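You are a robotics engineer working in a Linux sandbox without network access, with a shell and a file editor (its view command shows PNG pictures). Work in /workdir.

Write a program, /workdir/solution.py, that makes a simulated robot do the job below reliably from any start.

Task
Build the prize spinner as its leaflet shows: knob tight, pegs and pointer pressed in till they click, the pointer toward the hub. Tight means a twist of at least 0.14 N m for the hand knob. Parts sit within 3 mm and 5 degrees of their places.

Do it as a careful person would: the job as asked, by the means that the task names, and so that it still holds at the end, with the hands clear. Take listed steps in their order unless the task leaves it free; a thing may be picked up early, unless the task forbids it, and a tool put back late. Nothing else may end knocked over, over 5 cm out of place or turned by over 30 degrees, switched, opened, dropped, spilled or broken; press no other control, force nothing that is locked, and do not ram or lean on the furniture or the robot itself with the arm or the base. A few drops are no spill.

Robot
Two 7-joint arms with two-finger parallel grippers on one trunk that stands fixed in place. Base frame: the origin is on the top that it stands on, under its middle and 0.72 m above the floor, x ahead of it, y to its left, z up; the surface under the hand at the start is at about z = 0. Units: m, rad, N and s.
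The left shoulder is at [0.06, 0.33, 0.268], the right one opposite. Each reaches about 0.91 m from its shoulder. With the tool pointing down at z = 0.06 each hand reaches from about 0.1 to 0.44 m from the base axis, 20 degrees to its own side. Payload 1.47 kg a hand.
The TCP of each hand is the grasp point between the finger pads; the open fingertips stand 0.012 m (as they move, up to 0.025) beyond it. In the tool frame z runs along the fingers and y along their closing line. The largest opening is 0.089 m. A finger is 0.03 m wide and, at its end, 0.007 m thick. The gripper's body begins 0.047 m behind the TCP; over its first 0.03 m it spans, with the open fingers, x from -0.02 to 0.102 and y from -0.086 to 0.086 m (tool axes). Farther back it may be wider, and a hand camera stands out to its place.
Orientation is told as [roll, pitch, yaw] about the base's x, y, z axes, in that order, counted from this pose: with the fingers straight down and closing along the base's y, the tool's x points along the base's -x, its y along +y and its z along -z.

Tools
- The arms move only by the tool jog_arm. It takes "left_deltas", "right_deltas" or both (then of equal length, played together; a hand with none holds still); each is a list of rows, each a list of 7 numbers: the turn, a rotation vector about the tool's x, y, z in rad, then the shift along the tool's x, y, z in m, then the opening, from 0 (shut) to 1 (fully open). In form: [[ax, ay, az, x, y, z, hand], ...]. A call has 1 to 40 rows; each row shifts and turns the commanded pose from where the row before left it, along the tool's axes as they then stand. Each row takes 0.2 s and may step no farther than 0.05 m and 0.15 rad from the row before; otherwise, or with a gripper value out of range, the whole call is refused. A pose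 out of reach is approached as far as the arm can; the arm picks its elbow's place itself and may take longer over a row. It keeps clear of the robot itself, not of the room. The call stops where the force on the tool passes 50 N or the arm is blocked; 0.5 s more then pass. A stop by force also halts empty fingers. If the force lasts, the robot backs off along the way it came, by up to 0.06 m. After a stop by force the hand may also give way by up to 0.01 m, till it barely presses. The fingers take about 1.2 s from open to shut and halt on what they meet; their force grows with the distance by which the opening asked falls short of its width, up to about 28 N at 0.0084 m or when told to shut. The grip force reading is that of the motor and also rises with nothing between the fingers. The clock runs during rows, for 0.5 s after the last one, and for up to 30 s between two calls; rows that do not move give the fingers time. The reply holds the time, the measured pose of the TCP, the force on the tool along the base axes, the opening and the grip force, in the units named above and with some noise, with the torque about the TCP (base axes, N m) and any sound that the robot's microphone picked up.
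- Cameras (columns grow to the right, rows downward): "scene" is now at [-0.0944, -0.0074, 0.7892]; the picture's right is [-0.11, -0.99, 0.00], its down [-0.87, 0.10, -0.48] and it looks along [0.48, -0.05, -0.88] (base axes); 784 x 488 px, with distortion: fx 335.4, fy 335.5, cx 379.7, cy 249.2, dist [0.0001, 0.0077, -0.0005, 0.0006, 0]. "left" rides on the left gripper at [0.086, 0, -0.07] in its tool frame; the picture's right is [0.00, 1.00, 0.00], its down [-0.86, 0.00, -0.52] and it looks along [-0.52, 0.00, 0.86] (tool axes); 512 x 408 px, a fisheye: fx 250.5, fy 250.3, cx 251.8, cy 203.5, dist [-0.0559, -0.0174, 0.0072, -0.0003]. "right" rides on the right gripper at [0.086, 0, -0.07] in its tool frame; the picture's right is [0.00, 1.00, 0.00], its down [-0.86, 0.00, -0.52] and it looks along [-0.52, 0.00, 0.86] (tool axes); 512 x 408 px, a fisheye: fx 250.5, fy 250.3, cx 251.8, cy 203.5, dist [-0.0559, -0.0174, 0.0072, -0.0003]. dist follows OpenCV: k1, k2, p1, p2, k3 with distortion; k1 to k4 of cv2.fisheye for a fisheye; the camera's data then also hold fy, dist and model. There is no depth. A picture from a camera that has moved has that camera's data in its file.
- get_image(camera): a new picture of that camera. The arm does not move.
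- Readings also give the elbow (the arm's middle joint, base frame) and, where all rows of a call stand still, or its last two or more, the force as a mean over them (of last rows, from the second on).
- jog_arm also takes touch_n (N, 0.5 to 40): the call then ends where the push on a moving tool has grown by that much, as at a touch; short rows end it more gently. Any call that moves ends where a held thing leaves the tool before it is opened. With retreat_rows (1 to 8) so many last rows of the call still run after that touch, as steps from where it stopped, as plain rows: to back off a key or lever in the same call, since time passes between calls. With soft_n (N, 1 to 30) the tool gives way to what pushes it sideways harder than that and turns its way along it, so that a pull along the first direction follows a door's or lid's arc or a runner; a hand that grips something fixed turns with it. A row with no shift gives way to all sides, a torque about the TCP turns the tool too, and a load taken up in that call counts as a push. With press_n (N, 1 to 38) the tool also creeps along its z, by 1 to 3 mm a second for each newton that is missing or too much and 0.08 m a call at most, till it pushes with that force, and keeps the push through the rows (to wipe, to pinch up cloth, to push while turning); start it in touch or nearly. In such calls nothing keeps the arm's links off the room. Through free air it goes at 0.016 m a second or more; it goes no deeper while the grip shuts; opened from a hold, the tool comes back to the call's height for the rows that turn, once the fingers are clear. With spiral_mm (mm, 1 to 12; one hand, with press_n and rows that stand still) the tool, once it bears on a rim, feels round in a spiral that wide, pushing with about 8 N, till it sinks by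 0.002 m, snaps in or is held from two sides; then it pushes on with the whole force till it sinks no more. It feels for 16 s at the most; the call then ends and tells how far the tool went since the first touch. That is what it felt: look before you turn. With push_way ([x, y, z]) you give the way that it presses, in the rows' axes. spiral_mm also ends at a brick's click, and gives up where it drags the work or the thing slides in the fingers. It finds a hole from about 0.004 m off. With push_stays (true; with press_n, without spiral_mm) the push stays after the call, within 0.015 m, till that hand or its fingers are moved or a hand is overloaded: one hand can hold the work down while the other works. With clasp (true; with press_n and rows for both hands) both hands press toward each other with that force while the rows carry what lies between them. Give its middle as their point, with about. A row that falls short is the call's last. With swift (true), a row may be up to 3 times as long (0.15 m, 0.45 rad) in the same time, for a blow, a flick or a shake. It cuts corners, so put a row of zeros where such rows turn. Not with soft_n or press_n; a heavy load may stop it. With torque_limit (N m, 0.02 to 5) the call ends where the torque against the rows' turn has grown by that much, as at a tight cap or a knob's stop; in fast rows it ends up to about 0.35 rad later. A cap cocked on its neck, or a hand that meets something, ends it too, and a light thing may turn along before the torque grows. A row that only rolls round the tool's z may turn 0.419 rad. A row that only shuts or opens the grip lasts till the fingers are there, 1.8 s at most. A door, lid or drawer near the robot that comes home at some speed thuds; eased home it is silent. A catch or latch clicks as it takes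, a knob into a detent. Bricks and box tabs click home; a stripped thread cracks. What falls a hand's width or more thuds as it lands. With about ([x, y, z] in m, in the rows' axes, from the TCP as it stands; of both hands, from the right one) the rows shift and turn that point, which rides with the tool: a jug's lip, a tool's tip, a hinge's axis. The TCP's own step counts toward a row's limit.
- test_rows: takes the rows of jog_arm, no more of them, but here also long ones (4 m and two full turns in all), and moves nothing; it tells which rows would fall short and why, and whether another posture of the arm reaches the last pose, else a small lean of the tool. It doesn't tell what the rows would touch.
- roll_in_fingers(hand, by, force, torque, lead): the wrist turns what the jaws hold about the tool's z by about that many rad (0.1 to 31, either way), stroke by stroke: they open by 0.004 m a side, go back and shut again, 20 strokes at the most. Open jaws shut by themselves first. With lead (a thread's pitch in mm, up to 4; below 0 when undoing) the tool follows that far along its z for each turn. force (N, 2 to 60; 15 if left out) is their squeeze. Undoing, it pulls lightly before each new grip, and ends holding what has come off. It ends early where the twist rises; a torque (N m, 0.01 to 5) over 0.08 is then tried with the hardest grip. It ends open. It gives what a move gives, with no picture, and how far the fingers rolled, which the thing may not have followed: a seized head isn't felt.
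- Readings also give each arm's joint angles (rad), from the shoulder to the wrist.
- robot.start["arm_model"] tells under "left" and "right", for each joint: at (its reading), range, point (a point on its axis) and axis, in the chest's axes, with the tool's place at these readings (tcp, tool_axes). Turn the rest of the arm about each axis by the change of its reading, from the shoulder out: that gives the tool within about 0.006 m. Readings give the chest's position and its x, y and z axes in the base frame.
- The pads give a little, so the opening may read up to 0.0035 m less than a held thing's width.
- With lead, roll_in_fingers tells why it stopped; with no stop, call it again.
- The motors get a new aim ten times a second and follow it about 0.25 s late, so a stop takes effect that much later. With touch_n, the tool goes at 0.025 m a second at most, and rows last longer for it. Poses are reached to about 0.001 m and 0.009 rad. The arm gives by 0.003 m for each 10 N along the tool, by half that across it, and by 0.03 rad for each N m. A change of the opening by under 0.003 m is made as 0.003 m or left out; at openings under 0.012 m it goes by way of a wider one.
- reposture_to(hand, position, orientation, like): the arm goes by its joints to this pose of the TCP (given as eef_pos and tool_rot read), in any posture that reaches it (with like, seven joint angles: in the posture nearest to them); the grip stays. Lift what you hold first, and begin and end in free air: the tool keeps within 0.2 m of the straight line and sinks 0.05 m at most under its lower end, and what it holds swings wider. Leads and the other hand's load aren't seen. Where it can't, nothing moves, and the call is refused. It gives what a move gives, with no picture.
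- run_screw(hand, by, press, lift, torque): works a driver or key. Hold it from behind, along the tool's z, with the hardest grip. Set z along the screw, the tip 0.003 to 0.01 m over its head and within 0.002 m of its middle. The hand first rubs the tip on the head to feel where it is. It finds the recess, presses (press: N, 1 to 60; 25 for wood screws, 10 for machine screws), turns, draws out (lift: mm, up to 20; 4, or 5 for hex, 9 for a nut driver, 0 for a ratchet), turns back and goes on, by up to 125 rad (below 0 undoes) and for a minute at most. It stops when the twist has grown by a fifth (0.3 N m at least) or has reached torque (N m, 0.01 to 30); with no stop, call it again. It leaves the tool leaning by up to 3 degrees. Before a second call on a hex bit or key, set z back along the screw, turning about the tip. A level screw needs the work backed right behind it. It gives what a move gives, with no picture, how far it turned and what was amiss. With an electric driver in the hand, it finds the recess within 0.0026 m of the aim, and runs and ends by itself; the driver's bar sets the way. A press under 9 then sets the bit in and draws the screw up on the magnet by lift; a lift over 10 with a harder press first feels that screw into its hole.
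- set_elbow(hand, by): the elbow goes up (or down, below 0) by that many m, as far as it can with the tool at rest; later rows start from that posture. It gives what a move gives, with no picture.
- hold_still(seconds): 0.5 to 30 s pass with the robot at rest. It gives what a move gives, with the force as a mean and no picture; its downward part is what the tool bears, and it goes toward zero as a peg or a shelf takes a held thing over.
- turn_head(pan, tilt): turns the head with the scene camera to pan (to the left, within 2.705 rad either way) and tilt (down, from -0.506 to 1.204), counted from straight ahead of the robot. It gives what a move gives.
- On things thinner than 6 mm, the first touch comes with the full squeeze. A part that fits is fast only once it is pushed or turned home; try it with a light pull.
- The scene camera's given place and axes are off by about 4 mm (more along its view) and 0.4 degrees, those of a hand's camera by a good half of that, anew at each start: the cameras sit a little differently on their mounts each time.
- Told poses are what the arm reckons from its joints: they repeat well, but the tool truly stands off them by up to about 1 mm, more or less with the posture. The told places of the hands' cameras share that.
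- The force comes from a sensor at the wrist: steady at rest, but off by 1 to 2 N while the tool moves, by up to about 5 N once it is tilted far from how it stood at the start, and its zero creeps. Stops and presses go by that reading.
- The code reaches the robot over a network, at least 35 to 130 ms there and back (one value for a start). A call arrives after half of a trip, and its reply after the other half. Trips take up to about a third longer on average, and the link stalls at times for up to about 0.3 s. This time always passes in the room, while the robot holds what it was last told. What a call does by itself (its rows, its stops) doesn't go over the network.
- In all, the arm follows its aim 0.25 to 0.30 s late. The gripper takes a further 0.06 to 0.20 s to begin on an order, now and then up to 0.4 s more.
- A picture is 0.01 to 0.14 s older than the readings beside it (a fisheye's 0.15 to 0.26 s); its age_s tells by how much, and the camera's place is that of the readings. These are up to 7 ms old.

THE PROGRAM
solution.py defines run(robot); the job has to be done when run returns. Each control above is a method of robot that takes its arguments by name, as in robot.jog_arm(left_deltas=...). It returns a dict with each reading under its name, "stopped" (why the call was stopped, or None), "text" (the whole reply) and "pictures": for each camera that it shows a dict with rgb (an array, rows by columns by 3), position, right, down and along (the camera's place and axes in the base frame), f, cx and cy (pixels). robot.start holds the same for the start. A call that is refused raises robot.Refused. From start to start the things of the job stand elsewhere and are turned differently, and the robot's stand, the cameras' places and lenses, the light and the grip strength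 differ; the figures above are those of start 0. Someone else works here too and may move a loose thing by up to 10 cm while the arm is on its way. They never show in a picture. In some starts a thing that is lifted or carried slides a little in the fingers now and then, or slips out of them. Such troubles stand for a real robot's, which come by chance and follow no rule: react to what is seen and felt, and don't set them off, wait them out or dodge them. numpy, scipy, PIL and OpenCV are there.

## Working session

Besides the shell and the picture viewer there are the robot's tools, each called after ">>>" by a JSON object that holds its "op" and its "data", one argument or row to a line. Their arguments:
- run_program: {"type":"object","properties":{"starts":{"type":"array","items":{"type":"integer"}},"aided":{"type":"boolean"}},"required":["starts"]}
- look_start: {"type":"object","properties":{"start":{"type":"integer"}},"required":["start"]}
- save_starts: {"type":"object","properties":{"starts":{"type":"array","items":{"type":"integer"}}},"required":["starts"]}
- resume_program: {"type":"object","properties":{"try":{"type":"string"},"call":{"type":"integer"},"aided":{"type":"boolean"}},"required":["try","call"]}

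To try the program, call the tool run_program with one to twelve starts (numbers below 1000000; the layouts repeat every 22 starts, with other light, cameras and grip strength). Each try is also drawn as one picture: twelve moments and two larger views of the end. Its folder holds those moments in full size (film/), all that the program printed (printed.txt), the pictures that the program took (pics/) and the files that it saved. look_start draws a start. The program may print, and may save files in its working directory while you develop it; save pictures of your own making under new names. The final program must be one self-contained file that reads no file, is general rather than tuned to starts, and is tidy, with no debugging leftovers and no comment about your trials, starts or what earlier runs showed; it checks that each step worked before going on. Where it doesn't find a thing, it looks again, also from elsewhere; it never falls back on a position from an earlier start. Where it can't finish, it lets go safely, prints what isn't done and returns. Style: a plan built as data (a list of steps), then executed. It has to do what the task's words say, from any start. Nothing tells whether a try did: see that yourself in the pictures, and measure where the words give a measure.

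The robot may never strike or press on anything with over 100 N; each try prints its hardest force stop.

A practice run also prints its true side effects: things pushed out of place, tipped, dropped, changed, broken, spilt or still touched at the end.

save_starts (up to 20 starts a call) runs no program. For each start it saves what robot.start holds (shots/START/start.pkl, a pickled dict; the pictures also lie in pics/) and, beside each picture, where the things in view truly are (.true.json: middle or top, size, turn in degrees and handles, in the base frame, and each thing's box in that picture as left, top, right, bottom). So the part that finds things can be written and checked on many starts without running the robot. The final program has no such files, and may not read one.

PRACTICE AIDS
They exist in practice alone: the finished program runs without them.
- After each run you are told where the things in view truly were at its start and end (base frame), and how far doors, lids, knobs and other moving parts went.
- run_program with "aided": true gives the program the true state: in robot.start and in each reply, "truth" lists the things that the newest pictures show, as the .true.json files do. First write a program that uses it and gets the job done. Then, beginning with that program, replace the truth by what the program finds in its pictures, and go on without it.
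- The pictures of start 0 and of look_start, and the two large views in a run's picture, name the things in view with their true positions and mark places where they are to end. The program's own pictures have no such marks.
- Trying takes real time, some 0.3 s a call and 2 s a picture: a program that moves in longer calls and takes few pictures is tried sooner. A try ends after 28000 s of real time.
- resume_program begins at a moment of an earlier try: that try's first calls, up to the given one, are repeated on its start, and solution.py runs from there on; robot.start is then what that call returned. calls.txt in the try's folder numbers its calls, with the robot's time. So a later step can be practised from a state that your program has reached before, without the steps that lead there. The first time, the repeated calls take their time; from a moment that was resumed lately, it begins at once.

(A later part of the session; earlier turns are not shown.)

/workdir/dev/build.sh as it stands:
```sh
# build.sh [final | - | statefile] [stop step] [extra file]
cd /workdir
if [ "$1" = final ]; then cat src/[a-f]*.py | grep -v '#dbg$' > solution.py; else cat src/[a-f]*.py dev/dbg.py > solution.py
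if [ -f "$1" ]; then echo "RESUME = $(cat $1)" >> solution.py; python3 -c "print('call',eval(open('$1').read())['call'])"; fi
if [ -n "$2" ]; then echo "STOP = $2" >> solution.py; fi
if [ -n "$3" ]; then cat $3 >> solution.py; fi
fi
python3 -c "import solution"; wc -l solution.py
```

>>> {"op": "resume_program", "data": {
  "try": "069_start302",
  "call": 616
}}

```text
start 302: the program ran to its end; ended at 1177 s after 86 calls; force stops 0; side effects: none; picture: runs/073_start302/film.png
truly, at the start (base frame, m): spinner plinth middle [0.301, -0.074, 0.055], turned -91.0 degrees; axle collar middle [0.234, 0.332, 0.019], turned -91.0 degrees; thrust bearing middle [0.232, 0.257, 0.017], turned -91.0 degrees; thick washer middle [0.36, -0.393, 0.022], turned -91.0 degrees; painted wheel middle [0.406, 0.277, 0.026], turned -91.0 degrees; wheel peg middle [0.218, -0.217, 0.029], turned -1.0 degrees; wheel peg middle [0.217, -0.275, 0.029], turned -1.0 degrees; wheel peg middle [0.216, -0.333, 0.029], turned -1.0 degrees; wheel peg middle [0.215, -0.391, 0.029], turned -1.0 degrees; wheel peg middle [0.278, -0.219, 0.029], turned -1.0 degrees; wheel peg middle [0.277, -0.277, 0.029], turned -1.0 degrees; wheel peg middle [0.276, -0.335, 0.029], turned -1.0 degrees; wheel peg middle [0.275, -0.393, 0.029], turned -1.0 degrees; hand knob middle [0.361, -0.315, 0.023], turned -1.0 degrees; wheel pointer middle [0.361, -0.235, 0.046], turned -91.0 degrees; spinner board middle [0.342, -0.025, 0.013], turned -91.0 degrees
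truly, at the end (base frame, m): spinner plinth middle [0.301, -0.072, 0.055], turned -93.0 degrees; axle collar middle [0.276, -0.071, 0.043], turned -112.0 degrees; thrust bearing middle [0.276, -0.07, 0.054], turned -85.0 degrees; thick washer middle [0.276, -0.071, 0.088], turned -141.0 degrees; painted wheel middle [0.276, -0.071, 0.072], turned -91.0 degrees; wheel peg middle [0.201, -0.1, 0.075], turned -52.0 degrees; wheel peg middle [0.244, -0.144, 0.076], turned 21.0 degrees; wheel peg middle [0.247, 0.004, 0.076], turned -110.0 degrees; wheel peg middle [0.35, -0.103, 0.075], turned 143.0 degrees; wheel peg middle [0.351, -0.042, 0.076], turned 132.0 degrees; wheel peg middle [0.202, -0.038, 0.076], turned -70.0 degrees; wheel peg middle [0.305, -0.145, 0.076], turned 72.0 degrees; wheel peg middle [0.309, 0.003, 0.076], turned -129.0 degrees; hand knob middle [0.276, -0.071, 0.102], turned 95.0 degrees; wheel pointer middle [0.382, -0.076, 0.056], turned -91.0 degrees; spinner board middle [0.342, -0.026, 0.013], turned -91.0 degrees
```

```bash
cd /workdir && grep -E "^[A-Za-z=]|slide|plinth yaw|heard|^  pointer" runs/073_start302/printed.txt | cut -c1-200; sh dev/build.sh
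```

```text
== check the pegs (call 0, look 0, t 1054)
   plinth yaw -1.89
   plinth yaw -1.99
  slide None [ 1.6409 56.8393 -0.2838] [-0.8 -7.2  1.9] 0.036
   plinth yaw -11.64
SLID [ 2.1409 56.6393  0.    ]
== press in the pointer (call 14, look 3, t 1075)
   ~ 69 jog_arm ['heard: snap']
== have the spinner back in its place (call 70, look 9, t 1150)
   plinth yaw -11.54
  pointer [0.1749 0.7545 0.    ] 0.9336961507797241 92
  slide None [ -1.1359 -53.7503   0.5162] [-1.3  5.8  0.5] 0.0355
   plinth yaw -2.77
  pointer [  0.5163 -36.2808  -0.    ] 0.9555320143699646 93
== look the spinner over (call 83, look 11, t 1171)
   plinth yaw -2.67
  pointer [-0.1081  0.2152  0.    ] 0.9784946441650391 93
== clear the hand away (call 85, look 12, t 1173)
The spinner is built.
2047 solution.py
```

>>> {"op": "run_program", "data": {
  "starts": [1012,1013,1014,1015,1016,1017,1018,1019,1020,1021,1022,1023]
}}

```text
start 1012: the program ran to its end; ended at 1123 s after 684 calls; force stops 0; side effects: none; picture: runs/074_start1012/film.png
truly, at the start (base frame, m): spinner plinth middle [0.304, -0.084, 0.055], turned -91.0 degrees; axle collar middle [0.233, 0.322, 0.019], turned -91.0 degrees; thrust bearing middle [0.232, 0.247, 0.017], turned -91.0 degrees; thick washer middle [0.366, -0.402, 0.022], turned -91.0 degrees; painted wheel middle [0.405, 0.268, 0.026], turned -91.0 degrees; wheel peg middle [0.222, -0.228, 0.029], turned -1.0 degrees; wheel peg middle [0.222, -0.286, 0.029], turned -1.0 degrees; wheel peg middle [0.221, -0.344, 0.029], turned -1.0 degrees; wheel peg middle [0.221, -0.402, 0.029], turned -1.0 degrees; wheel peg middle [0.282, -0.228, 0.029], turned -1.0 degrees; wheel peg middle [0.282, -0.286, 0.029], turned -1.0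 degrees; wheel peg middle [0.281, -0.344, 0.029], turned -1.0 degrees; wheel peg middle [0.281, -0.402, 0.029], turned -1.0 degrees; hand knob middle [0.367, -0.324, 0.023], turned -1.0 degrees; wheel pointer middle [0.366, -0.244, 0.046], turned -91.0 degrees; spinner board middle [0.344, -0.034, 0.013], turned -91.0 degrees
truly, at the end (base frame, m): spinner plinth middle [0.304, -0.086, 0.055], turned -92.0 degrees; thick washer middle [0.279, -0.085, 0.088], turned -147.0 degrees; painted wheel middle [0.279, -0.085, 0.072], turned -91.0 degrees; wheel peg middle [0.25, -0.01, 0.076], turned -141.0 degrees; wheel peg middle [0.204, -0.114, 0.075], turned -29.0 degrees; wheel peg middle [0.247, -0.159, 0.075], turned 31.0 degrees; wheel peg middle [0.353, -0.118, 0.076], turned 142.0 degrees; wheel peg middle [0.312, -0.012, 0.075], turned -172.0 degrees; wheel peg middle [0.308, -0.16, 0.076], turned 65.0 degrees; wheel peg middle [0.354, -0.056, 0.076], turned 168.0 degrees; wheel peg middle [0.206, -0.053, 0.076], turned -38.0 degrees; hand knob middle [0.279, -0.086, 0.102], turned 96.0 degrees; wheel pointer middle [0.385, -0.089, 0.056], turned -93.0 degrees; spinner board middle [0.344, -0.034, 0.013], turned -91.0 degrees; leaflet middle [0.626, -0.291, 0.133], turned -92.0 degrees; leaflet middle [0.632, 0.17, 0.133], turned -90.0 degrees

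start 1013: the program ran to its end; ended at 991 s after 596 calls; force stops 0; side effects: none; picture: runs/074_start1013/film.png
truly, at the start (base frame, m): spinner plinth middle [0.296, -0.073, 0.055], turned -91.0 degrees; axle collar middle [0.229, 0.334, 0.019], turned -91.0 degrees; thrust bearing middle [0.227, 0.259, 0.017], turned -91.0 degrees; thick washer middle [0.354, -0.392, 0.022], turned -91.0 degrees; painted wheel middle [0.401, 0.278, 0.026], turned -91.0 degrees; wheel peg middle [0.213, -0.216, 0.029], turned -1.0 degrees; wheel peg middle [0.211, -0.274, 0.029], turned -1.0 degrees; wheel peg middle [0.21, -0.332, 0.029], turned -1.0 degrees; wheel peg middle [0.209, -0.39, 0.029], turned -1.0 degrees; wheel peg middle [0.273, -0.217, 0.029], turned -1.0 degrees; wheel peg middle [0.271, -0.275, 0.029], turned -1.0 degrees; wheel peg middle [0.27, -0.333, 0.029], turned -1.0 degrees; wheel peg middle [0.269, -0.391, 0.029], turned -1.0 degrees; hand knob middle [0.356, -0.314, 0.023], turned -1.0 degrees; wheel pointer middle [0.356, -0.234, 0.046], turned -91.0 degrees; leaflet middle [0.626, -0.294, 0.133], turned -90.0 degrees
truly, at the end (base frame, m): spinner plinth middle [0.294, -0.072, 0.055], turned -91.0 degrees; thick washer middle [0.269, -0.071, 0.088], turned -143.0 degrees; painted wheel middle [0.27, -0.071, 0.072], turned -92.0 degrees; wheel peg middle [0.345, -0.043, 0.075], turned 127.0 degrees; wheel peg middle [0.236, -0.144, 0.076], turned 16.0 degrees; wheel peg middle [0.196, -0.038, 0.076], turned -65.0 degrees; wheel peg middle [0.343, -0.104, 0.075], turned 143.0 degrees; wheel peg middle [0.303, 0.002, 0.076], turned 175.0 degrees; wheel peg middle [0.241, 0.004, 0.076], turned -116.0 degrees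; wheel peg middle [0.298, -0.146, 0.075], turned 70.0 degrees; wheel peg middle [0.194, -0.099, 0.076], turned 4.0 degrees; hand knob middle [0.269, -0.071, 0.102], turned 97.0 degrees; wheel pointer middle [0.376, -0.074, 0.056], turned -90.0 degrees; spinner board middle [0.337, -0.024, 0.013], turned -91.0 degrees; leaflet middle [0.626, -0.294, 0.133], turned -90.0 degrees; leaflet middle [0.632, 0.17, 0.133], turned -90.0 degrees

start 1014: the program ran to its end; ended at 1031 s after 595 calls; force stops 0; side effects: none; picture: runs/074_start1014/film.png
truly, at the start (base frame, m): spinner plinth middle [0.323, -0.092, 0.055], turned -90.0 degrees; axle collar middle [0.249, 0.313, 0.019], turned -90.0 degrees; thrust bearing middle [0.249, 0.238, 0.017], turned -90.0 degrees; thick washer middle [0.388, -0.41, 0.022], turned -90.0 degrees; painted wheel middle [0.422, 0.261, 0.026], turned -90.0 degrees; wheel peg middle [0.243, -0.237, 0.029], turned 0.0 degrees; wheel peg middle [0.243, -0.295, 0.029], turned 0.0 degrees; wheel peg middle [0.243, -0.353, 0.029], turned 0.0 degrees; wheel peg middle [0.243, -0.411, 0.029], turned 0.0 degrees; wheel peg middle [0.303, -0.237, 0.029], turned 0.0 degrees; wheel peg middle [0.303, -0.295, 0.029], turned 0.0 degrees; wheel peg middle [0.303, -0.353, 0.029], turned 0.0 degrees; wheel peg middle [0.303, -0.411, 0.029], turned 0.0 degrees; hand knob middle [0.388, -0.332, 0.023], turned 0.0 degrees; wheel pointer middle [0.387, -0.252, 0.046], turned -90.0 degrees; spinner board middle [0.364, -0.042, 0.013], turned -90.0 degrees
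truly, at the end (base frame, m): spinner plinth middle [0.324, -0.093, 0.055], turned -90.0 degrees; thick washer middle [0.299, -0.092, 0.088], turned -151.0 degrees; painted wheel middle [0.299, -0.092, 0.072], turned -91.0 degrees; wheel peg middle [0.331, -0.018, 0.076], turned -177.0 degrees; wheel peg middle [0.329, -0.167, 0.075], turned 67.0 degrees; wheel peg middle [0.374, -0.063, 0.075], turned -179.0 degrees; wheel peg middle [0.373, -0.124, 0.076], turned 144.0 degrees; wheel peg middle [0.269, -0.017, 0.076], turned -118.0 degrees; wheel peg middle [0.267, -0.166, 0.076], turned 23.0 degrees; wheel peg middle [0.224, -0.122, 0.075], turned -1.0 degrees; wheel peg middle [0.225, -0.06, 0.076], turned -38.0 degrees; hand knob middle [0.299, -0.093, 0.102], turned 96.0 degrees; wheel pointer middle [0.405, -0.093, 0.056], turned -89.0 degrees; spinner board middle [0.364, -0.042, 0.013], turned -90.0 degrees; leaflet middle [0.632, -0.27, 0.133], turned -90.0 degrees; leaflet middle [0.632, 0.17, 0.133], turned -90.0 degrees

start 1015: the program ran to its end; ended at 1066 s after 665 calls; force stops 0; side effects: none; picture: runs/074_start1015/film.png
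truly, at the start (base frame, m): spinner plinth middle [0.299, -0.072, 0.055], turned -91.0 degrees; axle collar middle [0.229, 0.334, 0.019], turned -91.0 degrees; thrust bearing middle [0.228, 0.259, 0.017], turned -91.0 degrees; thick washer middle [0.359, -0.391, 0.022], turned -91.0 degrees; painted wheel middle [0.402, 0.28, 0.026], turned -91.0 degrees; wheel peg middle [0.217, -0.216, 0.029], turned -1.0 degrees; wheel peg middle [0.216, -0.274, 0.029], turned -1.0 degrees; wheel peg middle [0.215, -0.332, 0.029], turned -1.0 degrees; wheel peg middle [0.214, -0.39, 0.029], turned -1.0 degrees; wheel peg middle [0.277, -0.217, 0.029], turned -1.0 degrees; wheel peg middle [0.276, -0.275, 0.029], turned -1.0 degrees; wheel peg middle [0.275, -0.333, 0.029], turned -1.0 degrees; wheel peg middle [0.274, -0.391, 0.029], turned -1.0 degrees; hand knob middle [0.36, -0.313, 0.023], turned -1.0 degrees; wheel pointer middle [0.36, -0.233, 0.046], turned -91.0 degrees; spinner board middle [0.339, -0.023, 0.013], turned -91.0 degrees
truly, at the end (base frame, m): spinner plinth middle [0.298, -0.072, 0.055], turned -91.0 degrees; thick washer middle [0.274, -0.072, 0.088], turned -144.0 degrees; painted wheel middle [0.274, -0.072, 0.072], turned -93.0 degrees; wheel peg middle [0.309, 0.001, 0.075], turned 171.0 degrees; wheel peg middle [0.239, -0.144, 0.076], turned 16.0 degrees; wheel peg middle [0.198, -0.098, 0.075], turned -24.0 degrees; wheel peg middle [0.346, -0.107, 0.076], turned 140.0 degrees; wheel peg middle [0.35, -0.045, 0.075], turned 135.0 degrees; wheel peg middle [0.201, -0.037, 0.076], turned -72.0 degrees; wheel peg middle [0.3, -0.147, 0.075], turned 68.0 degrees; wheel peg middle [0.247, 0.004, 0.076], turned -88.0 degrees; hand knob middle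 [0.273, -0.072, 0.102], turned 93.0 degrees; wheel pointer middle [0.38, -0.074, 0.056], turned -89.0 degrees; spinner board middle [0.339, -0.023, 0.013], turned -91.0 degrees; leaflet middle [0.632, 0.22, 0.133], turned -90.0 degrees; leaflet middle [0.632, -0.22, 0.133], turned -90.0 degrees

start 1016: the program ran to its end; ended at 1045 s after 591 calls; force stops 0; side effects: none; picture: runs/074_start1016/film.png
truly, at the start (base frame, m): spinner plinth middle [0.322, -0.085, 0.055], turned -90.0 degrees; axle collar middle [0.246, 0.32, 0.019], turned -90.0 degrees; thrust bearing middle [0.246, 0.245, 0.017], turned -90.0 degrees; thick washer middle [0.388, -0.403, 0.022], turned -90.0 degrees; painted wheel middle [0.419, 0.268, 0.026], turned -90.0 degrees; wheel peg middle [0.242, -0.23, 0.029], turned 0.0 degrees; wheel peg middle [0.243, -0.288, 0.029], turned 0.0 degrees; wheel peg middle [0.243, -0.346, 0.029], turned 0.0 degrees; wheel peg middle [0.243, -0.404, 0.029], turned 0.0 degrees; wheel peg middle [0.302, -0.23, 0.029], turned 0.0 degrees; wheel peg middle [0.303, -0.288, 0.029], turned 0.0 degrees; wheel peg middle [0.303, -0.346, 0.029], turned 0.0 degrees; wheel peg middle [0.303, -0.404, 0.029], turned 0.0 degrees; hand knob middle [0.388, -0.325, 0.023], turned 0.0 degrees; wheel pointer middle [0.386, -0.245, 0.046], turned -90.0 degrees; spinner board middle [0.362, -0.035, 0.013], turned -90.0 degrees
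truly, at the end (base frame, m): spinner plinth middle [0.322, -0.086, 0.055], turned -90.0 degrees; thick washer middle [0.297, -0.086, 0.088], turned -135.0 degrees; painted wheel middle [0.297, -0.086, 0.072], turned -90.0 degrees; wheel peg middle [0.267, -0.011, 0.076], turned -138.0 degrees; wheel peg middle [0.223, -0.054, 0.075], turned -68.0 degrees; wheel peg middle [0.266, -0.159, 0.075], turned 40.0 degrees; wheel peg middle [0.371, -0.117, 0.076], turned 144.0 degrees; wheel peg middle [0.372, -0.055, 0.076], turned 157.0 degrees; wheel peg middle [0.222, -0.116, 0.075], turned -21.0 degrees; wheel peg middle [0.327, -0.16, 0.075], turned 81.0 degrees; wheel peg middle [0.328, -0.011, 0.076], turned -129.0 degrees; hand knob middle [0.297, -0.086, 0.102], turned 89.0 degrees; wheel pointer middle [0.403, -0.086, 0.056], turned -90.0 degrees; spinner board middle [0.362, -0.035, 0.013], turned -90.0 degrees; leaflet middle [0.632, -0.27, 0.133], turned -90.0 degrees; leaflet middle [0.632, 0.17, 0.133], turned -90.0 degrees

start 1017: the program ran to its end; ended at 1004 s after 590 calls; force stops 0; side effects: none; picture: runs/074_start1017/film.png
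truly, at the start (base frame, m): spinner plinth middle [0.302, -0.073, 0.055], turned -88.0 degrees; axle collar middle [0.21, 0.328, 0.019], turned -88.0 degrees; thrust bearing middle [0.213, 0.253, 0.017], turned -88.0 degrees; thick washer middle [0.38, -0.388, 0.022], turned -88.0 degrees; painted wheel middle [0.385, 0.283, 0.026], turned -88.0 degrees; wheel peg middle [0.228, -0.222, 0.029], turned 2.0 degrees; wheel peg middle [0.231, -0.28, 0.029], turned 2.0 degrees; wheel peg middle [0.233, -0.338, 0.029], turned 2.0 degrees; wheel peg middle [0.236, -0.396, 0.029], turned 2.0 degrees; wheel peg middle [0.288, -0.219, 0.029], turned 2.0 degrees; wheel peg middle [0.291, -0.277, 0.029], turned 2.0 degrees; wheel peg middle [0.293, -0.335, 0.029], turned 2.0 degrees; wheel peg middle [0.296, -0.393, 0.029], turned 2.0 degrees; hand knob middle [0.377, -0.31, 0.023], turned 2.0 degrees; wheel pointer middle [0.372, -0.231, 0.046], turned -88.0 degrees; spinner board middle [0.34, -0.022, 0.013], turned -88.0 degrees
truly, at the end (base frame, m): spinner plinth middle [0.302, -0.075, 0.055], turned -87.0 degrees; thick washer middle [0.278, -0.076, 0.088], turned -143.0 degrees; painted wheel middle [0.278, -0.076, 0.072], turned -88.0 degrees; wheel peg middle [0.244, -0.002, 0.076], turned -137.0 degrees; wheel peg middle [0.25, -0.151, 0.075], turned 25.0 degrees; wheel peg middle [0.204, -0.109, 0.076], turned -4.0 degrees; wheel peg middle [0.353, -0.104, 0.076], turned 146.0 degrees; wheel peg middle [0.351, -0.042, 0.076], turned 156.0 degrees; wheel peg middle [0.202, -0.048, 0.076], turned -65.0 degrees; wheel peg middle [0.311, -0.148, 0.076], turned 73.0 degrees; wheel peg middle [0.306, 0.0, 0.076], turned -125.0 degrees; hand knob middle [0.277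, -0.076, 0.102], turned 99.0 degrees; wheel pointer middle [0.384, -0.071, 0.056], turned -84.0 degrees; spinner board middle [0.34, -0.022, 0.013], turned -88.0 degrees; leaflet middle [0.632, 0.22, 0.133], turned -90.0 degrees; leaflet middle [0.632, -0.22, 0.133], turned -90.0 degrees

start 1018: the program ran to its end; ended at 1181 s after 754 calls; force stops 0; side effects: none; picture: runs/074_start1018/film.png
truly, at the start (base frame, m): spinner plinth middle [0.318, -0.094, 0.055], turned -90.0 degrees; axle collar middle [0.24, 0.31, 0.019], turned -90.0 degrees; thrust bearing middle [0.241, 0.235, 0.017], turned -90.0 degrees; thick washer middle [0.384, -0.412, 0.022], turned -90.0 degrees; painted wheel middle [0.414, 0.259, 0.026], turned -90.0 degrees; wheel peg middle [0.238, -0.24, 0.029], turned 0.0 degrees; wheel peg middle [0.239, -0.298, 0.029], turned 0.0 degrees; wheel peg middle [0.239, -0.356, 0.029], turned 0.0 degrees; wheel peg middle [0.239, -0.414, 0.029], turned 0.0 degrees; wheel peg middle [0.298, -0.24, 0.029], turned 0.0 degrees; wheel peg middle [0.299, -0.298, 0.029], turned 0.0 degrees; wheel peg middle [0.299, -0.356, 0.029], turned 0.0 degrees; wheel peg middle [0.299, -0.414, 0.029], turned 0.0 degrees; hand knob middle [0.384, -0.334, 0.023], turned 0.0 degrees; wheel pointer middle [0.382, -0.254, 0.046], turned -90.0 degrees; spinner board middle [0.357, -0.044, 0.013], turned -90.0 degrees
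truly, at the end (base frame, m): spinner plinth middle [0.318, -0.095, 0.055], turned -90.0 degrees; thick washer middle [0.293, -0.095, 0.088], turned -147.0 degrees; painted wheel middle [0.293, -0.095, 0.072], turned -90.0 degrees; wheel peg middle [0.368, -0.064, 0.075], turned 139.0 degrees; wheel peg middle [0.219, -0.065, 0.075], turned -67.0 degrees; wheel peg middle [0.219, -0.126, 0.076], turned 7.0 degrees; wheel peg middle [0.367, -0.126, 0.075], turned 145.0 degrees; wheel peg middle [0.324, -0.021, 0.075], turned -156.0 degrees; wheel peg middle [0.324, -0.169, 0.076], turned 69.0 degrees; wheel peg middle [0.262, -0.17, 0.076], turned 28.0 degrees; wheel peg middle [0.262, -0.021, 0.075], turned -80.0 degrees; hand knob middle [0.293, -0.095, 0.102], turned 98.0 degrees; wheel pointer middle [0.399, -0.095, 0.056], turned -88.0 degrees; spinner board middle [0.358, -0.044, 0.013], turned -90.0 degrees; leaflet middle [0.632, -0.27, 0.133], turned -90.0 degrees; leaflet middle [0.632, 0.17, 0.133], turned -90.0 degrees

start 1019: the program ran to its end; ended at 1232 s after 760 calls; force stops 0; side effects: none; picture: runs/074_start1019/film.png
truly, at the start (base frame, m): spinner plinth middle [0.305, -0.073, 0.055], turned -92.0 degrees; axle collar middle [0.241, 0.334, 0.019], turned -92.0 degrees; thrust bearing middle [0.239, 0.259, 0.017], turned -92.0 degrees; thick washer middle [0.361, -0.392, 0.022], turned -92.0 degrees; painted wheel middle [0.412, 0.277, 0.026], turned -92.0 degrees; wheel peg middle [0.221, -0.216, 0.029], turned -2.0 degrees; wheel peg middle [0.22, -0.274, 0.029], turned -2.0 degrees; wheel peg middle [0.218, -0.332, 0.029], turned -2.0 degrees; wheel peg middle [0.216, -0.39, 0.029], turned -2.0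 degrees; wheel peg middle [0.281, -0.217, 0.029], turned -2.0 degrees; wheel peg middle [0.28, -0.275, 0.029], turned -2.0 degrees; wheel peg middle [0.278, -0.333, 0.029], turned -2.0 degrees; wheel peg middle [0.276, -0.391, 0.029], turned -2.0 degrees; hand knob middle [0.363, -0.314, 0.023], turned -2.0 degrees; wheel pointer middle [0.364, -0.234, 0.046], turned -92.0 degrees; spinner board middle [0.346, -0.024, 0.013], turned -92.0 degrees
truly, at the end (base frame, m): spinner plinth middle [0.304, -0.073, 0.055], turned -91.0 degrees; thick washer middle [0.279, -0.072, 0.088], turned -133.0 degrees; painted wheel middle [0.279, -0.072, 0.072], turned -92.0 degrees; wheel peg middle [0.313, 0.001, 0.075], turned 173.0 degrees; wheel peg middle [0.246, -0.145, 0.076], turned 18.0 degrees; wheel peg middle [0.251, 0.003, 0.075], turned -113.0 degrees; wheel peg middle [0.353, -0.106, 0.076], turned 141.0 degrees; wheel peg middle [0.355, -0.044, 0.076], turned 131.0 degrees; wheel peg middle [0.206, -0.039, 0.076], turned -70.0 degrees; wheel peg middle [0.307, -0.147, 0.075], turned 66.0 degrees; wheel peg middle [0.204, -0.1, 0.075], turned 4.0 degrees; hand knob middle [0.279, -0.073, 0.102], turned 95.0 degrees; wheel pointer middle [0.385, -0.076, 0.056], turned -89.0 degrees; spinner board middle [0.346, -0.024, 0.013], turned -92.0 degrees; leaflet middle [0.632, -0.22, 0.133], turned -90.0 degrees; leaflet middle [0.632, 0.22, 0.133], turned -90.0 degrees

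start 1020: the program ran to its end; ended at 1038 s after 633 calls; force stops 0; side effects: none; picture: runs/074_start1020/film.png
truly, at the start (base frame, m): spinner plinth middle [0.31, -0.084, 0.055], turned -90.0 degrees; axle collar middle [0.233, 0.32, 0.019], turned -90.0 degrees; thrust bearing middle [0.233, 0.245, 0.017], turned -90.0 degrees; thick washer middle [0.376, -0.402, 0.022], turned -90.0 degrees; painted wheel middle [0.406, 0.269, 0.026], turned -90.0 degrees; wheel peg middle [0.23, -0.23, 0.029], turned 0.0 degrees; wheel peg middle [0.231, -0.288, 0.029], turned 0.0 degrees; wheel peg middle [0.231, -0.346, 0.029], turned 0.0 degrees; wheel peg middle [0.231, -0.404, 0.029], turned 0.0 degrees; wheel peg middle [0.29, -0.23, 0.029], turned 0.0 degrees; wheel peg middle [0.291, -0.288, 0.029], turned 0.0 degrees; wheel peg middle [0.291, -0.346, 0.029], turned 0.0 degrees; wheel peg middle [0.291, -0.404, 0.029], turned 0.0 degrees; hand knob middle [0.376, -0.324, 0.023], turned 0.0 degrees; wheel pointer middle [0.374, -0.244, 0.046], turned -90.0 degrees; spinner board middle [0.35, -0.034, 0.013], turned -90.0 degrees
truly, at the end (base frame, m): spinner plinth middle [0.309, -0.085, 0.055], turned -90.0 degrees; thick washer middle [0.284, -0.085, 0.088], turned -130.0 degrees; painted wheel middle [0.285, -0.084, 0.072], turned -90.0 degrees; wheel peg middle [0.315, -0.01, 0.075], turned 177.0 degrees; wheel peg middle [0.21, -0.116, 0.075], turned -24.0 degrees; wheel peg middle [0.254, -0.159, 0.075], turned 40.0 degrees; wheel peg middle [0.359, -0.115, 0.075], turned 145.0 degrees; wheel peg middle [0.359, -0.053, 0.076], turned 146.0 degrees; wheel peg middle [0.21, -0.054, 0.076], turned -66.0 degrees; wheel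 peg middle [0.316, -0.158, 0.076], turned 84.0 degrees; wheel peg middle [0.253, -0.011, 0.075], turned -82.0 degrees; hand knob middle [0.284, -0.085, 0.102], turned 97.0 degrees; wheel pointer middle [0.391, -0.085, 0.056], turned -88.0 degrees; spinner board middle [0.35, -0.035, 0.013], turned -90.0 degrees; leaflet middle [0.63, -0.285, 0.133], turned -90.0 degrees; leaflet middle [0.632, 0.17, 0.133], turned -90.0 degrees

start 1021: the program ran to its end; ended at 1290 s after 824 calls; force stops 0; side effects: none; picture: runs/074_start1021/film.png
truly, at the start (base frame, m): spinner plinth middle [0.314, -0.082, 0.055], turned -90.0 degrees; axle collar middle [0.237, 0.323, 0.019], turned -90.0 degrees; thrust bearing middle [0.237, 0.248, 0.017], turned -90.0 degrees; thick washer middle [0.381, -0.4, 0.022], turned -90.0 degrees; painted wheel middle [0.41, 0.272, 0.026], turned -90.0 degrees; wheel peg middle [0.235, -0.227, 0.029], turned 0.0 degrees; wheel peg middle [0.236, -0.285, 0.029], turned 0.0 degrees; wheel peg middle [0.236, -0.343, 0.029], turned 0.0 degrees; wheel peg middle [0.236, -0.401, 0.029], turned 0.0 degrees; wheel peg middle [0.295, -0.227, 0.029], turned 0.0 degrees; wheel peg middle [0.296, -0.285, 0.029], turned 0.0 degrees; wheel peg middle [0.296, -0.343, 0.029], turned 0.0 degrees; wheel peg middle [0.296, -0.401, 0.029], turned 0.0 degrees; hand knob middle [0.381, -0.322, 0.023], turned 0.0 degrees; wheel pointer middle [0.379, -0.242, 0.046], turned -90.0 degrees; spinner board middle [0.354, -0.032, 0.013], turned -90.0 degrees
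truly, at the end (base frame, m): spinner plinth middle [0.314, -0.082, 0.055], turned -90.0 degrees; thick washer middle [0.289, -0.082, 0.088], turned -146.0 degrees; painted wheel middle [0.289, -0.082, 0.072], turned -90.0 degrees; wheel peg middle [0.319, -0.008, 0.075], turned 176.0 degrees; wheel peg middle [0.258, -0.156, 0.075], turned 21.0 degrees; wheel peg middle [0.215, -0.113, 0.076], turned -6.0 degrees; wheel peg middle [0.214, -0.051, 0.076], turned -35.0 degrees; wheel peg middle [0.363, -0.051, 0.075], turned 157.0 degrees; wheel peg middle [0.258, -0.008, 0.076], turned -112.0 degrees; wheel peg middle [0.32, -0.156, 0.075], turned 81.0 degrees; wheel peg middle [0.363, -0.113, 0.076], turned 143.0 degrees; hand knob middle [0.289, -0.082, 0.102], turned 96.0 degrees; wheel pointer middle [0.396, -0.082, 0.056], turned -88.0 degrees; spinner board middle [0.354, -0.032, 0.013], turned -90.0 degrees; leaflet middle [0.632, -0.27, 0.133], turned -90.0 degrees; leaflet middle [0.632, 0.17, 0.133], turned -90.0 degrees

start 1022: the program ran to its end; ended at 1133 s after 722 calls; force stops 0; side effects: none; picture: runs/074_start1022/film.png
truly, at the start (base frame, m): spinner plinth middle [0.317, -0.091, 0.055], turned -91.0 degrees; axle collar middle [0.25, 0.315, 0.019], turned -91.0 degrees; thrust bearing middle [0.248, 0.24, 0.017], turned -91.0 degrees; thick washer middle [0.375, -0.41, 0.022], turned -91.0 degrees; painted wheel middle [0.421, 0.26, 0.026], turned -91.0 degrees; wheel peg middle [0.234, -0.235, 0.029], turned -1.0 degrees; wheel peg middle [0.233, -0.293, 0.029], turned -1.0 degrees; wheel peg middle [0.231, -0.351, 0.029], turned -1.0 degrees; wheel peg middle [0.23, -0.409, 0.029], turned -1.0 degrees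; wheel peg middle [0.294, -0.236, 0.029], turned -1.0 degrees; wheel peg middle [0.293, -0.294, 0.029], turned -1.0 degrees; wheel peg middle [0.291, -0.352, 0.029], turned -1.0 degrees; wheel peg middle [0.29, -0.41, 0.029], turned -1.0 degrees; hand knob middle [0.377, -0.332, 0.023], turned -1.0 degrees; wheel pointer middle [0.377, -0.252, 0.046], turned -91.0 degrees; spinner board middle [0.358, -0.042, 0.013], turned -91.0 degrees
truly, at the end (base frame, m): spinner plinth middle [0.316, -0.092, 0.055], turned -91.0 degrees; thick washer middle [0.291, -0.091, 0.088], turned -156.0 degrees; painted wheel middle [0.291, -0.091, 0.072], turned -92.0 degrees; wheel peg middle [0.263, -0.015, 0.076], turned -144.0 degrees; wheel peg middle [0.216, -0.119, 0.075], turned -23.0 degrees; wheel peg middle [0.218, -0.057, 0.075], turned -51.0 degrees; wheel peg middle [0.365, -0.124, 0.076], turned 142.0 degrees; wheel peg middle [0.325, -0.017, 0.075], turned -161.0 degrees; wheel peg middle [0.319, -0.166, 0.076], turned 66.0 degrees; wheel peg middle [0.258, -0.164, 0.075], turned 22.0 degrees; wheel peg middle [0.367, -0.063, 0.075], turned -175.0 degrees; hand knob middle [0.291, -0.091, 0.102], turned 97.0 degrees; wheel pointer middle [0.397, -0.093, 0.056], turned -94.0 degrees; spinner board middle [0.358, -0.042, 0.013], turned -91.0 degrees; leaflet middle [0.632, -0.27, 0.133], turned -90.0 degrees; leaflet middle [0.632, 0.17, 0.133], turned -90.0 degrees

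start 1023: the program ran to its end; ended at 1047 s after 621 calls; force stops 0; side effects: none; picture: runs/074_start1023/film.png
truly, at the start (base frame, m): spinner plinth middle [0.309, -0.078, 0.055], turned -87.0 degrees; axle collar middle [0.213, 0.323, 0.019], turned -87.0 degrees; thrust bearing middle [0.216, 0.248, 0.017], turned -87.0 degrees; thick washer middle [0.39, -0.392, 0.022], turned -87.0 degrees; painted wheel middle [0.388, 0.28, 0.026], turned -87.0 degrees; wheel peg middle [0.236, -0.227, 0.029], turned 3.0 degrees; wheel peg middle [0.239, -0.285, 0.029], turned 3.0 degrees; wheel peg middle [0.242, -0.343, 0.029], turned 3.0 degrees; wheel peg middle [0.245, -0.4, 0.029], turned 3.0 degrees; wheel peg middle [0.296, -0.224, 0.029], turned 3.0 degrees; wheel peg middle [0.299, -0.282, 0.029], turned 3.0 degrees; wheel peg middle [0.302, -0.339, 0.029], turned 3.0 degrees; wheel peg middle [0.305, -0.397, 0.029], turned 3.0 degrees; hand knob middle [0.386, -0.314, 0.023], turned 3.0 degrees; wheel pointer middle [0.38, -0.234, 0.046], turned -87.0 degrees; spinner board middle [0.346, -0.026, 0.013], turned -87.0 degrees
truly, at the end (base frame, m): spinner plinth middle [0.308, -0.078, 0.055], turned -87.0 degrees; thick washer middle [0.283, -0.079, 0.088], turned -145.0 degrees; painted wheel middle [0.283, -0.079, 0.072], turned -87.0 degrees; wheel peg middle [0.207, -0.052, 0.075], turned -89.0 degrees; wheel peg middle [0.211, -0.113, 0.075], turned -18.0 degrees; wheel peg middle [0.318, -0.151, 0.075], turned 93.0 degrees; wheel peg middle [0.359, -0.106, 0.076], turned 148.0 degrees; wheel peg middle [0.31, -0.003, 0.075], turned -158.0 degrees; wheel peg middle [0.256, -0.155, 0.076], turned 27.0 degrees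; wheel peg middle [0.356, -0.044, 0.076], turned 173.0 degrees; wheel peg middle [0.249, -0.006, 0.075], turned -78.0 degrees; hand knob middle [0.283, -0.079, 0.102], turned 99.0 degrees; wheel pointer middle [0.39, -0.074, 0.056], turned -86.0 degrees; spinner board middle [0.346, -0.026, 0.013], turned -87.0 degrees; leaflet middle [0.632, 0.22, 0.133], turned -90.0 degrees; leaflet middle [0.632, -0.22, 0.133], turned -90.0 degrees
```

```bash
cd /workdir && for d in runs/074_start*; do echo "## $d snaps $(grep '^   ~' $d/printed.txt | grep -c -E 'heard:.*(snap|click)') thuds $(grep '^   ~' $d/printed.txt | grep -c thud) twist $(grep '^  twist' $d/printed.txt | tail -1 | awk '{printf "%.2f",$2}') maxF $(grep 'push z' $d/printed.txt | awk '{if($5>m)m=$5}END{print m}')"; grep -E "^[A-Za-z]" $d/printed.txt | cut -c1-140; done
```

```text
## runs/074_start1012 snaps 9 thuds 0 twist 0.22 maxF 17.4
The spinner is built.
## runs/074_start1013 snaps 9 thuds 0 twist 0.23 maxF 17.5
The spinner is built.
## runs/074_start1014 snaps 9 thuds 0 twist 0.22 maxF 18.5
The spinner is built.
## runs/074_start1015 snaps 9 thuds 0 twist 0.23 maxF 14.8
The spinner is built.
## runs/074_start1016 snaps 9 thuds 0 twist 0.22 maxF 15.9
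The spinner is built.
## runs/074_start1017 snaps 9 thuds 0 twist 0.22 maxF 15.0
The spinner is built.
## runs/074_start1018 snaps 9 thuds 0 twist 0.22 maxF 16.0
The spinner is built.
## runs/074_start1019 snaps 9 thuds 0 twist 0.23 maxF 16.2
put the collar on the axle: the collar did not slide onto the axle
put the collar on the axle: the collar did not slide onto the axle
put the collar on the axle: the collar did not slide onto the axle
put the wheel on the axle: the wheel did not slide onto the axle
The spinner is built.
## runs/074_start1020 snaps 9 thuds 1 twist 0.24 maxF 16.0
put the bearing on the axle: the bearing slipped out of the fingers
put the bearing on the axle: the bearing is not in its place
The spinner is built.
## runs/074_start1021 snaps 9 thuds 0 twist 0.21 maxF 16.4
The spinner is built.
## runs/074_start1022 snaps 9 thuds 0 twist 0.22 maxF 18.1
The spinner is built.
## runs/074_start1023 snaps 9 thuds 0 twist 0.21 maxF 16.5
The spinner is built.
```

```bash
cd /workdir && awk '/== set up the left/,/== put the bearing/' runs/074_start1019/printed.txt | grep -v -E "found|grasp:|centred" | cut -c1-170 | head -50; echo ...; awk '/== put the wheel/,/== set up the right/' runs/074_start1019/printed.txt | grep -v -E "found|grasp:|centred" | cut -c1-170 | head -24; echo; echo 1020; awk '/== put the bearing/,/== put the wheel/' runs/074_start1020/printed.txt | grep -v -E "grasp:|centred|tug" | cut -c1-150 | head -30
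```

```text
== set up the left camera (call 0, look 0, t 0)
  calibrate left [0.8402 0.8398 1.8401] [-0.171   0.1743 -0.2971] [412.6996 277.45    12.5049] 0.1594509350612926 0.18816928999098936
== find the plinth (call 10, look 5, t 13)
== put the collar on the axle (call 12, look 6, t 17)
   foot [241.2029 334.1103  12.5831]
  gripped 0.0296 [ 0.3752  0.2408 -0.8073]
   hold collar [-0.0106  0.     -0.0021] [ 0.      0.0864 -0.    ] sup 0.82 56 tw -0.03
   hold collar [-3.2404  0.0001 -0.6508] [-0.     -0.8515 -0.    ] sup 0.67 40 tw -3.04
   follow [280.56   -71.9329  36.0126] yaw -1.59 tilt 0.05 sup 0.97 121
put the collar on the axle: the collar did not slide onto the axle
   follow [280.0199 -71.8172  35.5957] yaw -1.61 tilt 0.09 sup 0.98 166
   hold collar [-0.0538  0.     -0.0116] [-0.     -0.6406  0.    ] sup 0.74 40 tw 0.10
   follow [280.0611 -72.0407  36.0411] yaw -1.59 tilt 0.10 sup 0.96 116
put the collar on the axle: the collar did not slide onto the axle
   follow [279.5988 -71.8212  35.5264] yaw -1.63 tilt 0.11 sup 0.94 166
   hold collar [ 0.0121 -0.      0.0027] [-0.     -0.2536 -0.    ] sup 0.77 40 tw 0.07
   follow [280.1026 -71.9378  35.878 ] yaw -1.60 tilt 0.05 sup 0.95 110
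put the collar on the axle: the collar did not slide onto the axle
   resync left [ 2.5712 -0.5103  0.9637] [ 0.0046  0.0049 -0.004 ]
   put back [-0.778   0.4089 -0.8527] stopped in row 6 (left hand): the force on the tool changed by as much as was asked; the commanded pose now lies on the row's line, 
   follow [279.7913 -71.8611  35.7967] yaw -1.62 tilt 0.13 sup 0.95 184
   foot [238.935  333.4524  12.0499]
  gripped 0.0275 [-0.5418 -0.2449 -0.2073]
   hold collar [-0.4293  0.0001 -0.0879] [-0.     -0.0807  0.    ] sup 0.86 40 tw -0.41
   resync left [-1.227  -1.0434  1.157 ] [-0.0025 -0.0012 -0.0008]
   hold collar [ 0.0204 -0.      0.0042] [-0.      0.0225 -0.    ] sup 0.96 40 tw 0.01
   follow [279.7083 -72.0307  36.0994] yaw -1.59 tilt 0.08 sup 0.95 117
     tap 0 [-0.1  0.  -1. ] 0.1
     tap 0 [ 0.1  0.3 -2.4] 0.3
     tap 0 [ 0.1  0.3 -3.3] 0.2
  lowered to [-0.0119 -0.1046  0.8607] [ 0.7 -0.4 -0.3]
   follow [280.002  -71.8292  35.7944] yaw -1.63 tilt 0.03 sup 0.93 151
  seated collar [-0.2025  0.0978  0.2514] 0.9354838728904724
== put the bearing on the axle (call 96, look 22, t 135)
...
== put the wheel on the axle (call 127, look 28, t 177)
   wheel [412.6456 277.5919  12.7824] 0.12963782996361525 0.9696224927902222
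  gripped 0.0332 [-0.5215 -0.3254  0.6177]
   hold wheel [-0.1452  0.1001 -0.0003] [-0.2808  0.4155  0.1155] sup 0.49 183 tw -0.22
   slid? 0.04012330726308193 0.47366541624069214
   hold wheel [-0.1738  0.0834  0.2998] [-0.2186  0.2266  0.1244] sup 0.48 183 tw 0.04
   follow [280.8845 -72.7296  34.5044] yaw -1.50 tilt 0.06 sup 0.99 53
put the wheel on the axle: the wheel did not slide onto the axle
   follow [280.5318 -71.4451  35.7238] yaw -1.24 tilt 0.01 sup 0.87 20
   slid? 2.518626611831986 0.3757060468196869
   hold wheel [-0.0368  0.1079  4.3078] [-0.0078 -0.1407 -0.1178] sup 0.45 186 tw 2.52
   follow [280.5023 -73.179   34.7344] yaw -1.61 tilt 0.06 sup 0.94 60
     tap 0 [-0.   0.1 -1.7] 0.1
     tap 0 [-0.   0.1 -2.2] 0.4
     tap 0 [ 0.2  0.1 -3.2] 0.5
  lowered to [ 0.0548  0.4583 34.6272] [ 0.6 -0.5 -2.2]
  lowered to [ 0.4564 -0.0437 33.6272] [ 0.2  0.  -1.6]
  lowered to [ 0.0564  0.4563 28.4272] [ 0.5  0.  -2.3]
  lowered to [ 0.1548  0.3583 25.0272] [ 0.3 -0.2 -1.7]
   follow [280.0891 -72.0815  58.9167] yaw 3.64 tilt 0.05 sup 0.94 229
  seated wheel [-0.3618 -0.0694  0.9111] 0.9365122318267822
== set up the right camera (call 171, look 36, t 235)

1020
== put the bearing on the axle (call 43, look 12, t 58)
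    found bearing [(233.2, 245.6, 12.0, 0.96)]
    found bearing [(233.3, 245.3, 12.0, 0.87)]
    found bearing [(233.3, 245.3, 12.0, 0.87)]
    found bearing [(233.4, 245.3, 12.0, 0.94)]
   foot [233.2821 245.2612  12.1345]
    found bearing [(233.4, 245.3, 12.0, 0.94)]
  gripped 0.0237 [ 0.4696 -0.1665  0.1126]
   hold bearing [0.2745 0.     0.0554] [ 0.     -0.3312 -0.    ] sup 0.88 54 tw 0.33
   ~ 59 jog_arm ['heard: thud', 'stopped in row 9 (left hand): the held thing left the tool; the commanded pose is now the measured one']
put the bearing on the axle: the bearing slipped out of the fingers
   follow [284.9296 -84.7366  34.9402] yaw 0.26 tilt 0.06 sup 0.92 162
   follow [285.357  -84.6814  35.2034] yaw 0.19 tilt 0.11 sup 0.92 151
  seated bearing [ 0.0031 -0.1182 -1.0046] 0.2162872850894928
   follow [284.6708 -84.7771  35.3605] yaw 0.26 tilt 0.06 sup 0.95 154
  seated bearing [-0.0026  0.0476 -0.3715] 0.34769684076309204
   follow [284.3656 -85.1767  35.7521] yaw 0.21 tilt 0.10 sup 0.95 151
  seated bearing [ 0.0117 -0.0418 -1.6706] 0.34677234292030334
put the bearing on the axle: the bearing is not in its place
   follow [284.0146 -84.7169  35.7983] yaw 0.19 tilt 0.10 sup 0.97 168
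    found bearing [(273.1, -54.1, 35.8, 1.0)]
    found toppled bearing [(273.3, -53.6, 37.4, 1.0, 5), (275.6, -79.2, 89.1, 0.74, 11)]
    found bearing [(273.1, -54.5, 35.8, 0.87)]
    found bearing [(273.1, -54.5, 35.8, 0.87)]
    found toppled bearing [(274.0, -53.5, 38.9, 1.0, 14), (274.8, -82.7, 80.6, 0.63, 17)]
    found bearing [(273.1, -54.5, 35.8, 0.87)]
    found toppled bearing [(273.4, -54.4, 36.3, 0.93, 3), (277.1, -58.6, 52.5, 0.45, 52)]
   measured [273.3186 -54.5906  40.2601] tilt 2 way 117 sup 0.94
  gripped 0.0233 [-0.3186  0.5906 -3.5601]
   lay out: lean -0.00 tilt 0.00 False
```

```bash
cd /workdir && sh dev/build.sh final && cmp solution.py final_v11.py && echo same && python3 dev/lint.py && grep -n -i -E "dbg|debug|trial|truth|earlier|pickle|todo|run [0-9]|layout" solution.py; grep -n "#" solution.py | grep -v -- "----" | sed 's/.*#/#/' | cut -c1-110 | tr '\n' ' ' | cut -c1-3500
```

```text
1941 solution.py
same
once: ['run', '__matmul__']
undefined set()
['print(f"{name}: {trouble}")', 'print("Not done: " + "; ".join(left.name for left in PLAN[number:]))', 'print("The spinner is built.")']
1161:        """Yields where a loose part seems to be: the places noted earlier, then those that new views show."""
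# shapes and poses of what is in the way # share of the visible edges that the picture confirms # number of visible edge points # Heights that things stand at.  RACK is the bottom of the rack's holes. # the solid whose top face is searched for # (points, colour range) pairs that tell it from other things # heights at which it may stand, the usual one first # the least support for a sighting # between the pads # of the fingertips over its lower end # the turns that are searched # the step of the search # those that are searched, if it has toppled # about the middle of the board # table # board # peg rack # pointer's stand # washer's rails # how far the fingertips stand beyond the TCP # all that stands on the board is lower than this # and all loose parts are lower than this # a loaded arm yields outward by this share of what it yields upward # the part in the tool's axes # where the part stood # the tool in the camera's axes, as told with each picture # where the camera saw the middle between the fingers # where its load slipped out # over the deck # lets a hand work close to its shoulder # where on the wheel, seen from the axle, the pegs are pressed in # the wheel tips by this angle under a peg that is pressed in # in the fingers # the turn that lays a flank of the pointer's head flat on a pad # where the held pointer's tenon shows against the plain deck # the hands stay short of this, as the leaflets lean back from here # how far a hand reaches over to the other's side # a tilted peg dips into its hole from farther off # how far the rocking wheel's rim sinks under a peg # a peg stays put in the fingers up to this share of their squeeze # how far a hand that rights a toppled part may lean from its camera and toward it # in the plinth's axes # free places in the board's axes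, # turned toward their hand's side # N m, with a margin over what is asked # its pose while it waits on the board # its pose, once it is on the axle # the parts on the axle # the holes that hold a peg # the hole whose peg has not clicked yet # its pose, once it is in the socket # where loose parts were last seen # by how much the wheel seems too high # how far beside its hole's seen place each peg went in # how far the spinner has been slid out of the way # A peg that was lost is sought before another is taken from the rack. # A view in which the loose wheel hides the plinth tells only whether that has been moved. # A part that has slid down in the fingers shows as if it had come toward the camera. # What seems to lie about, or to stand on the wheel, may be something fixed. # lets the camera see past the wheel 
```

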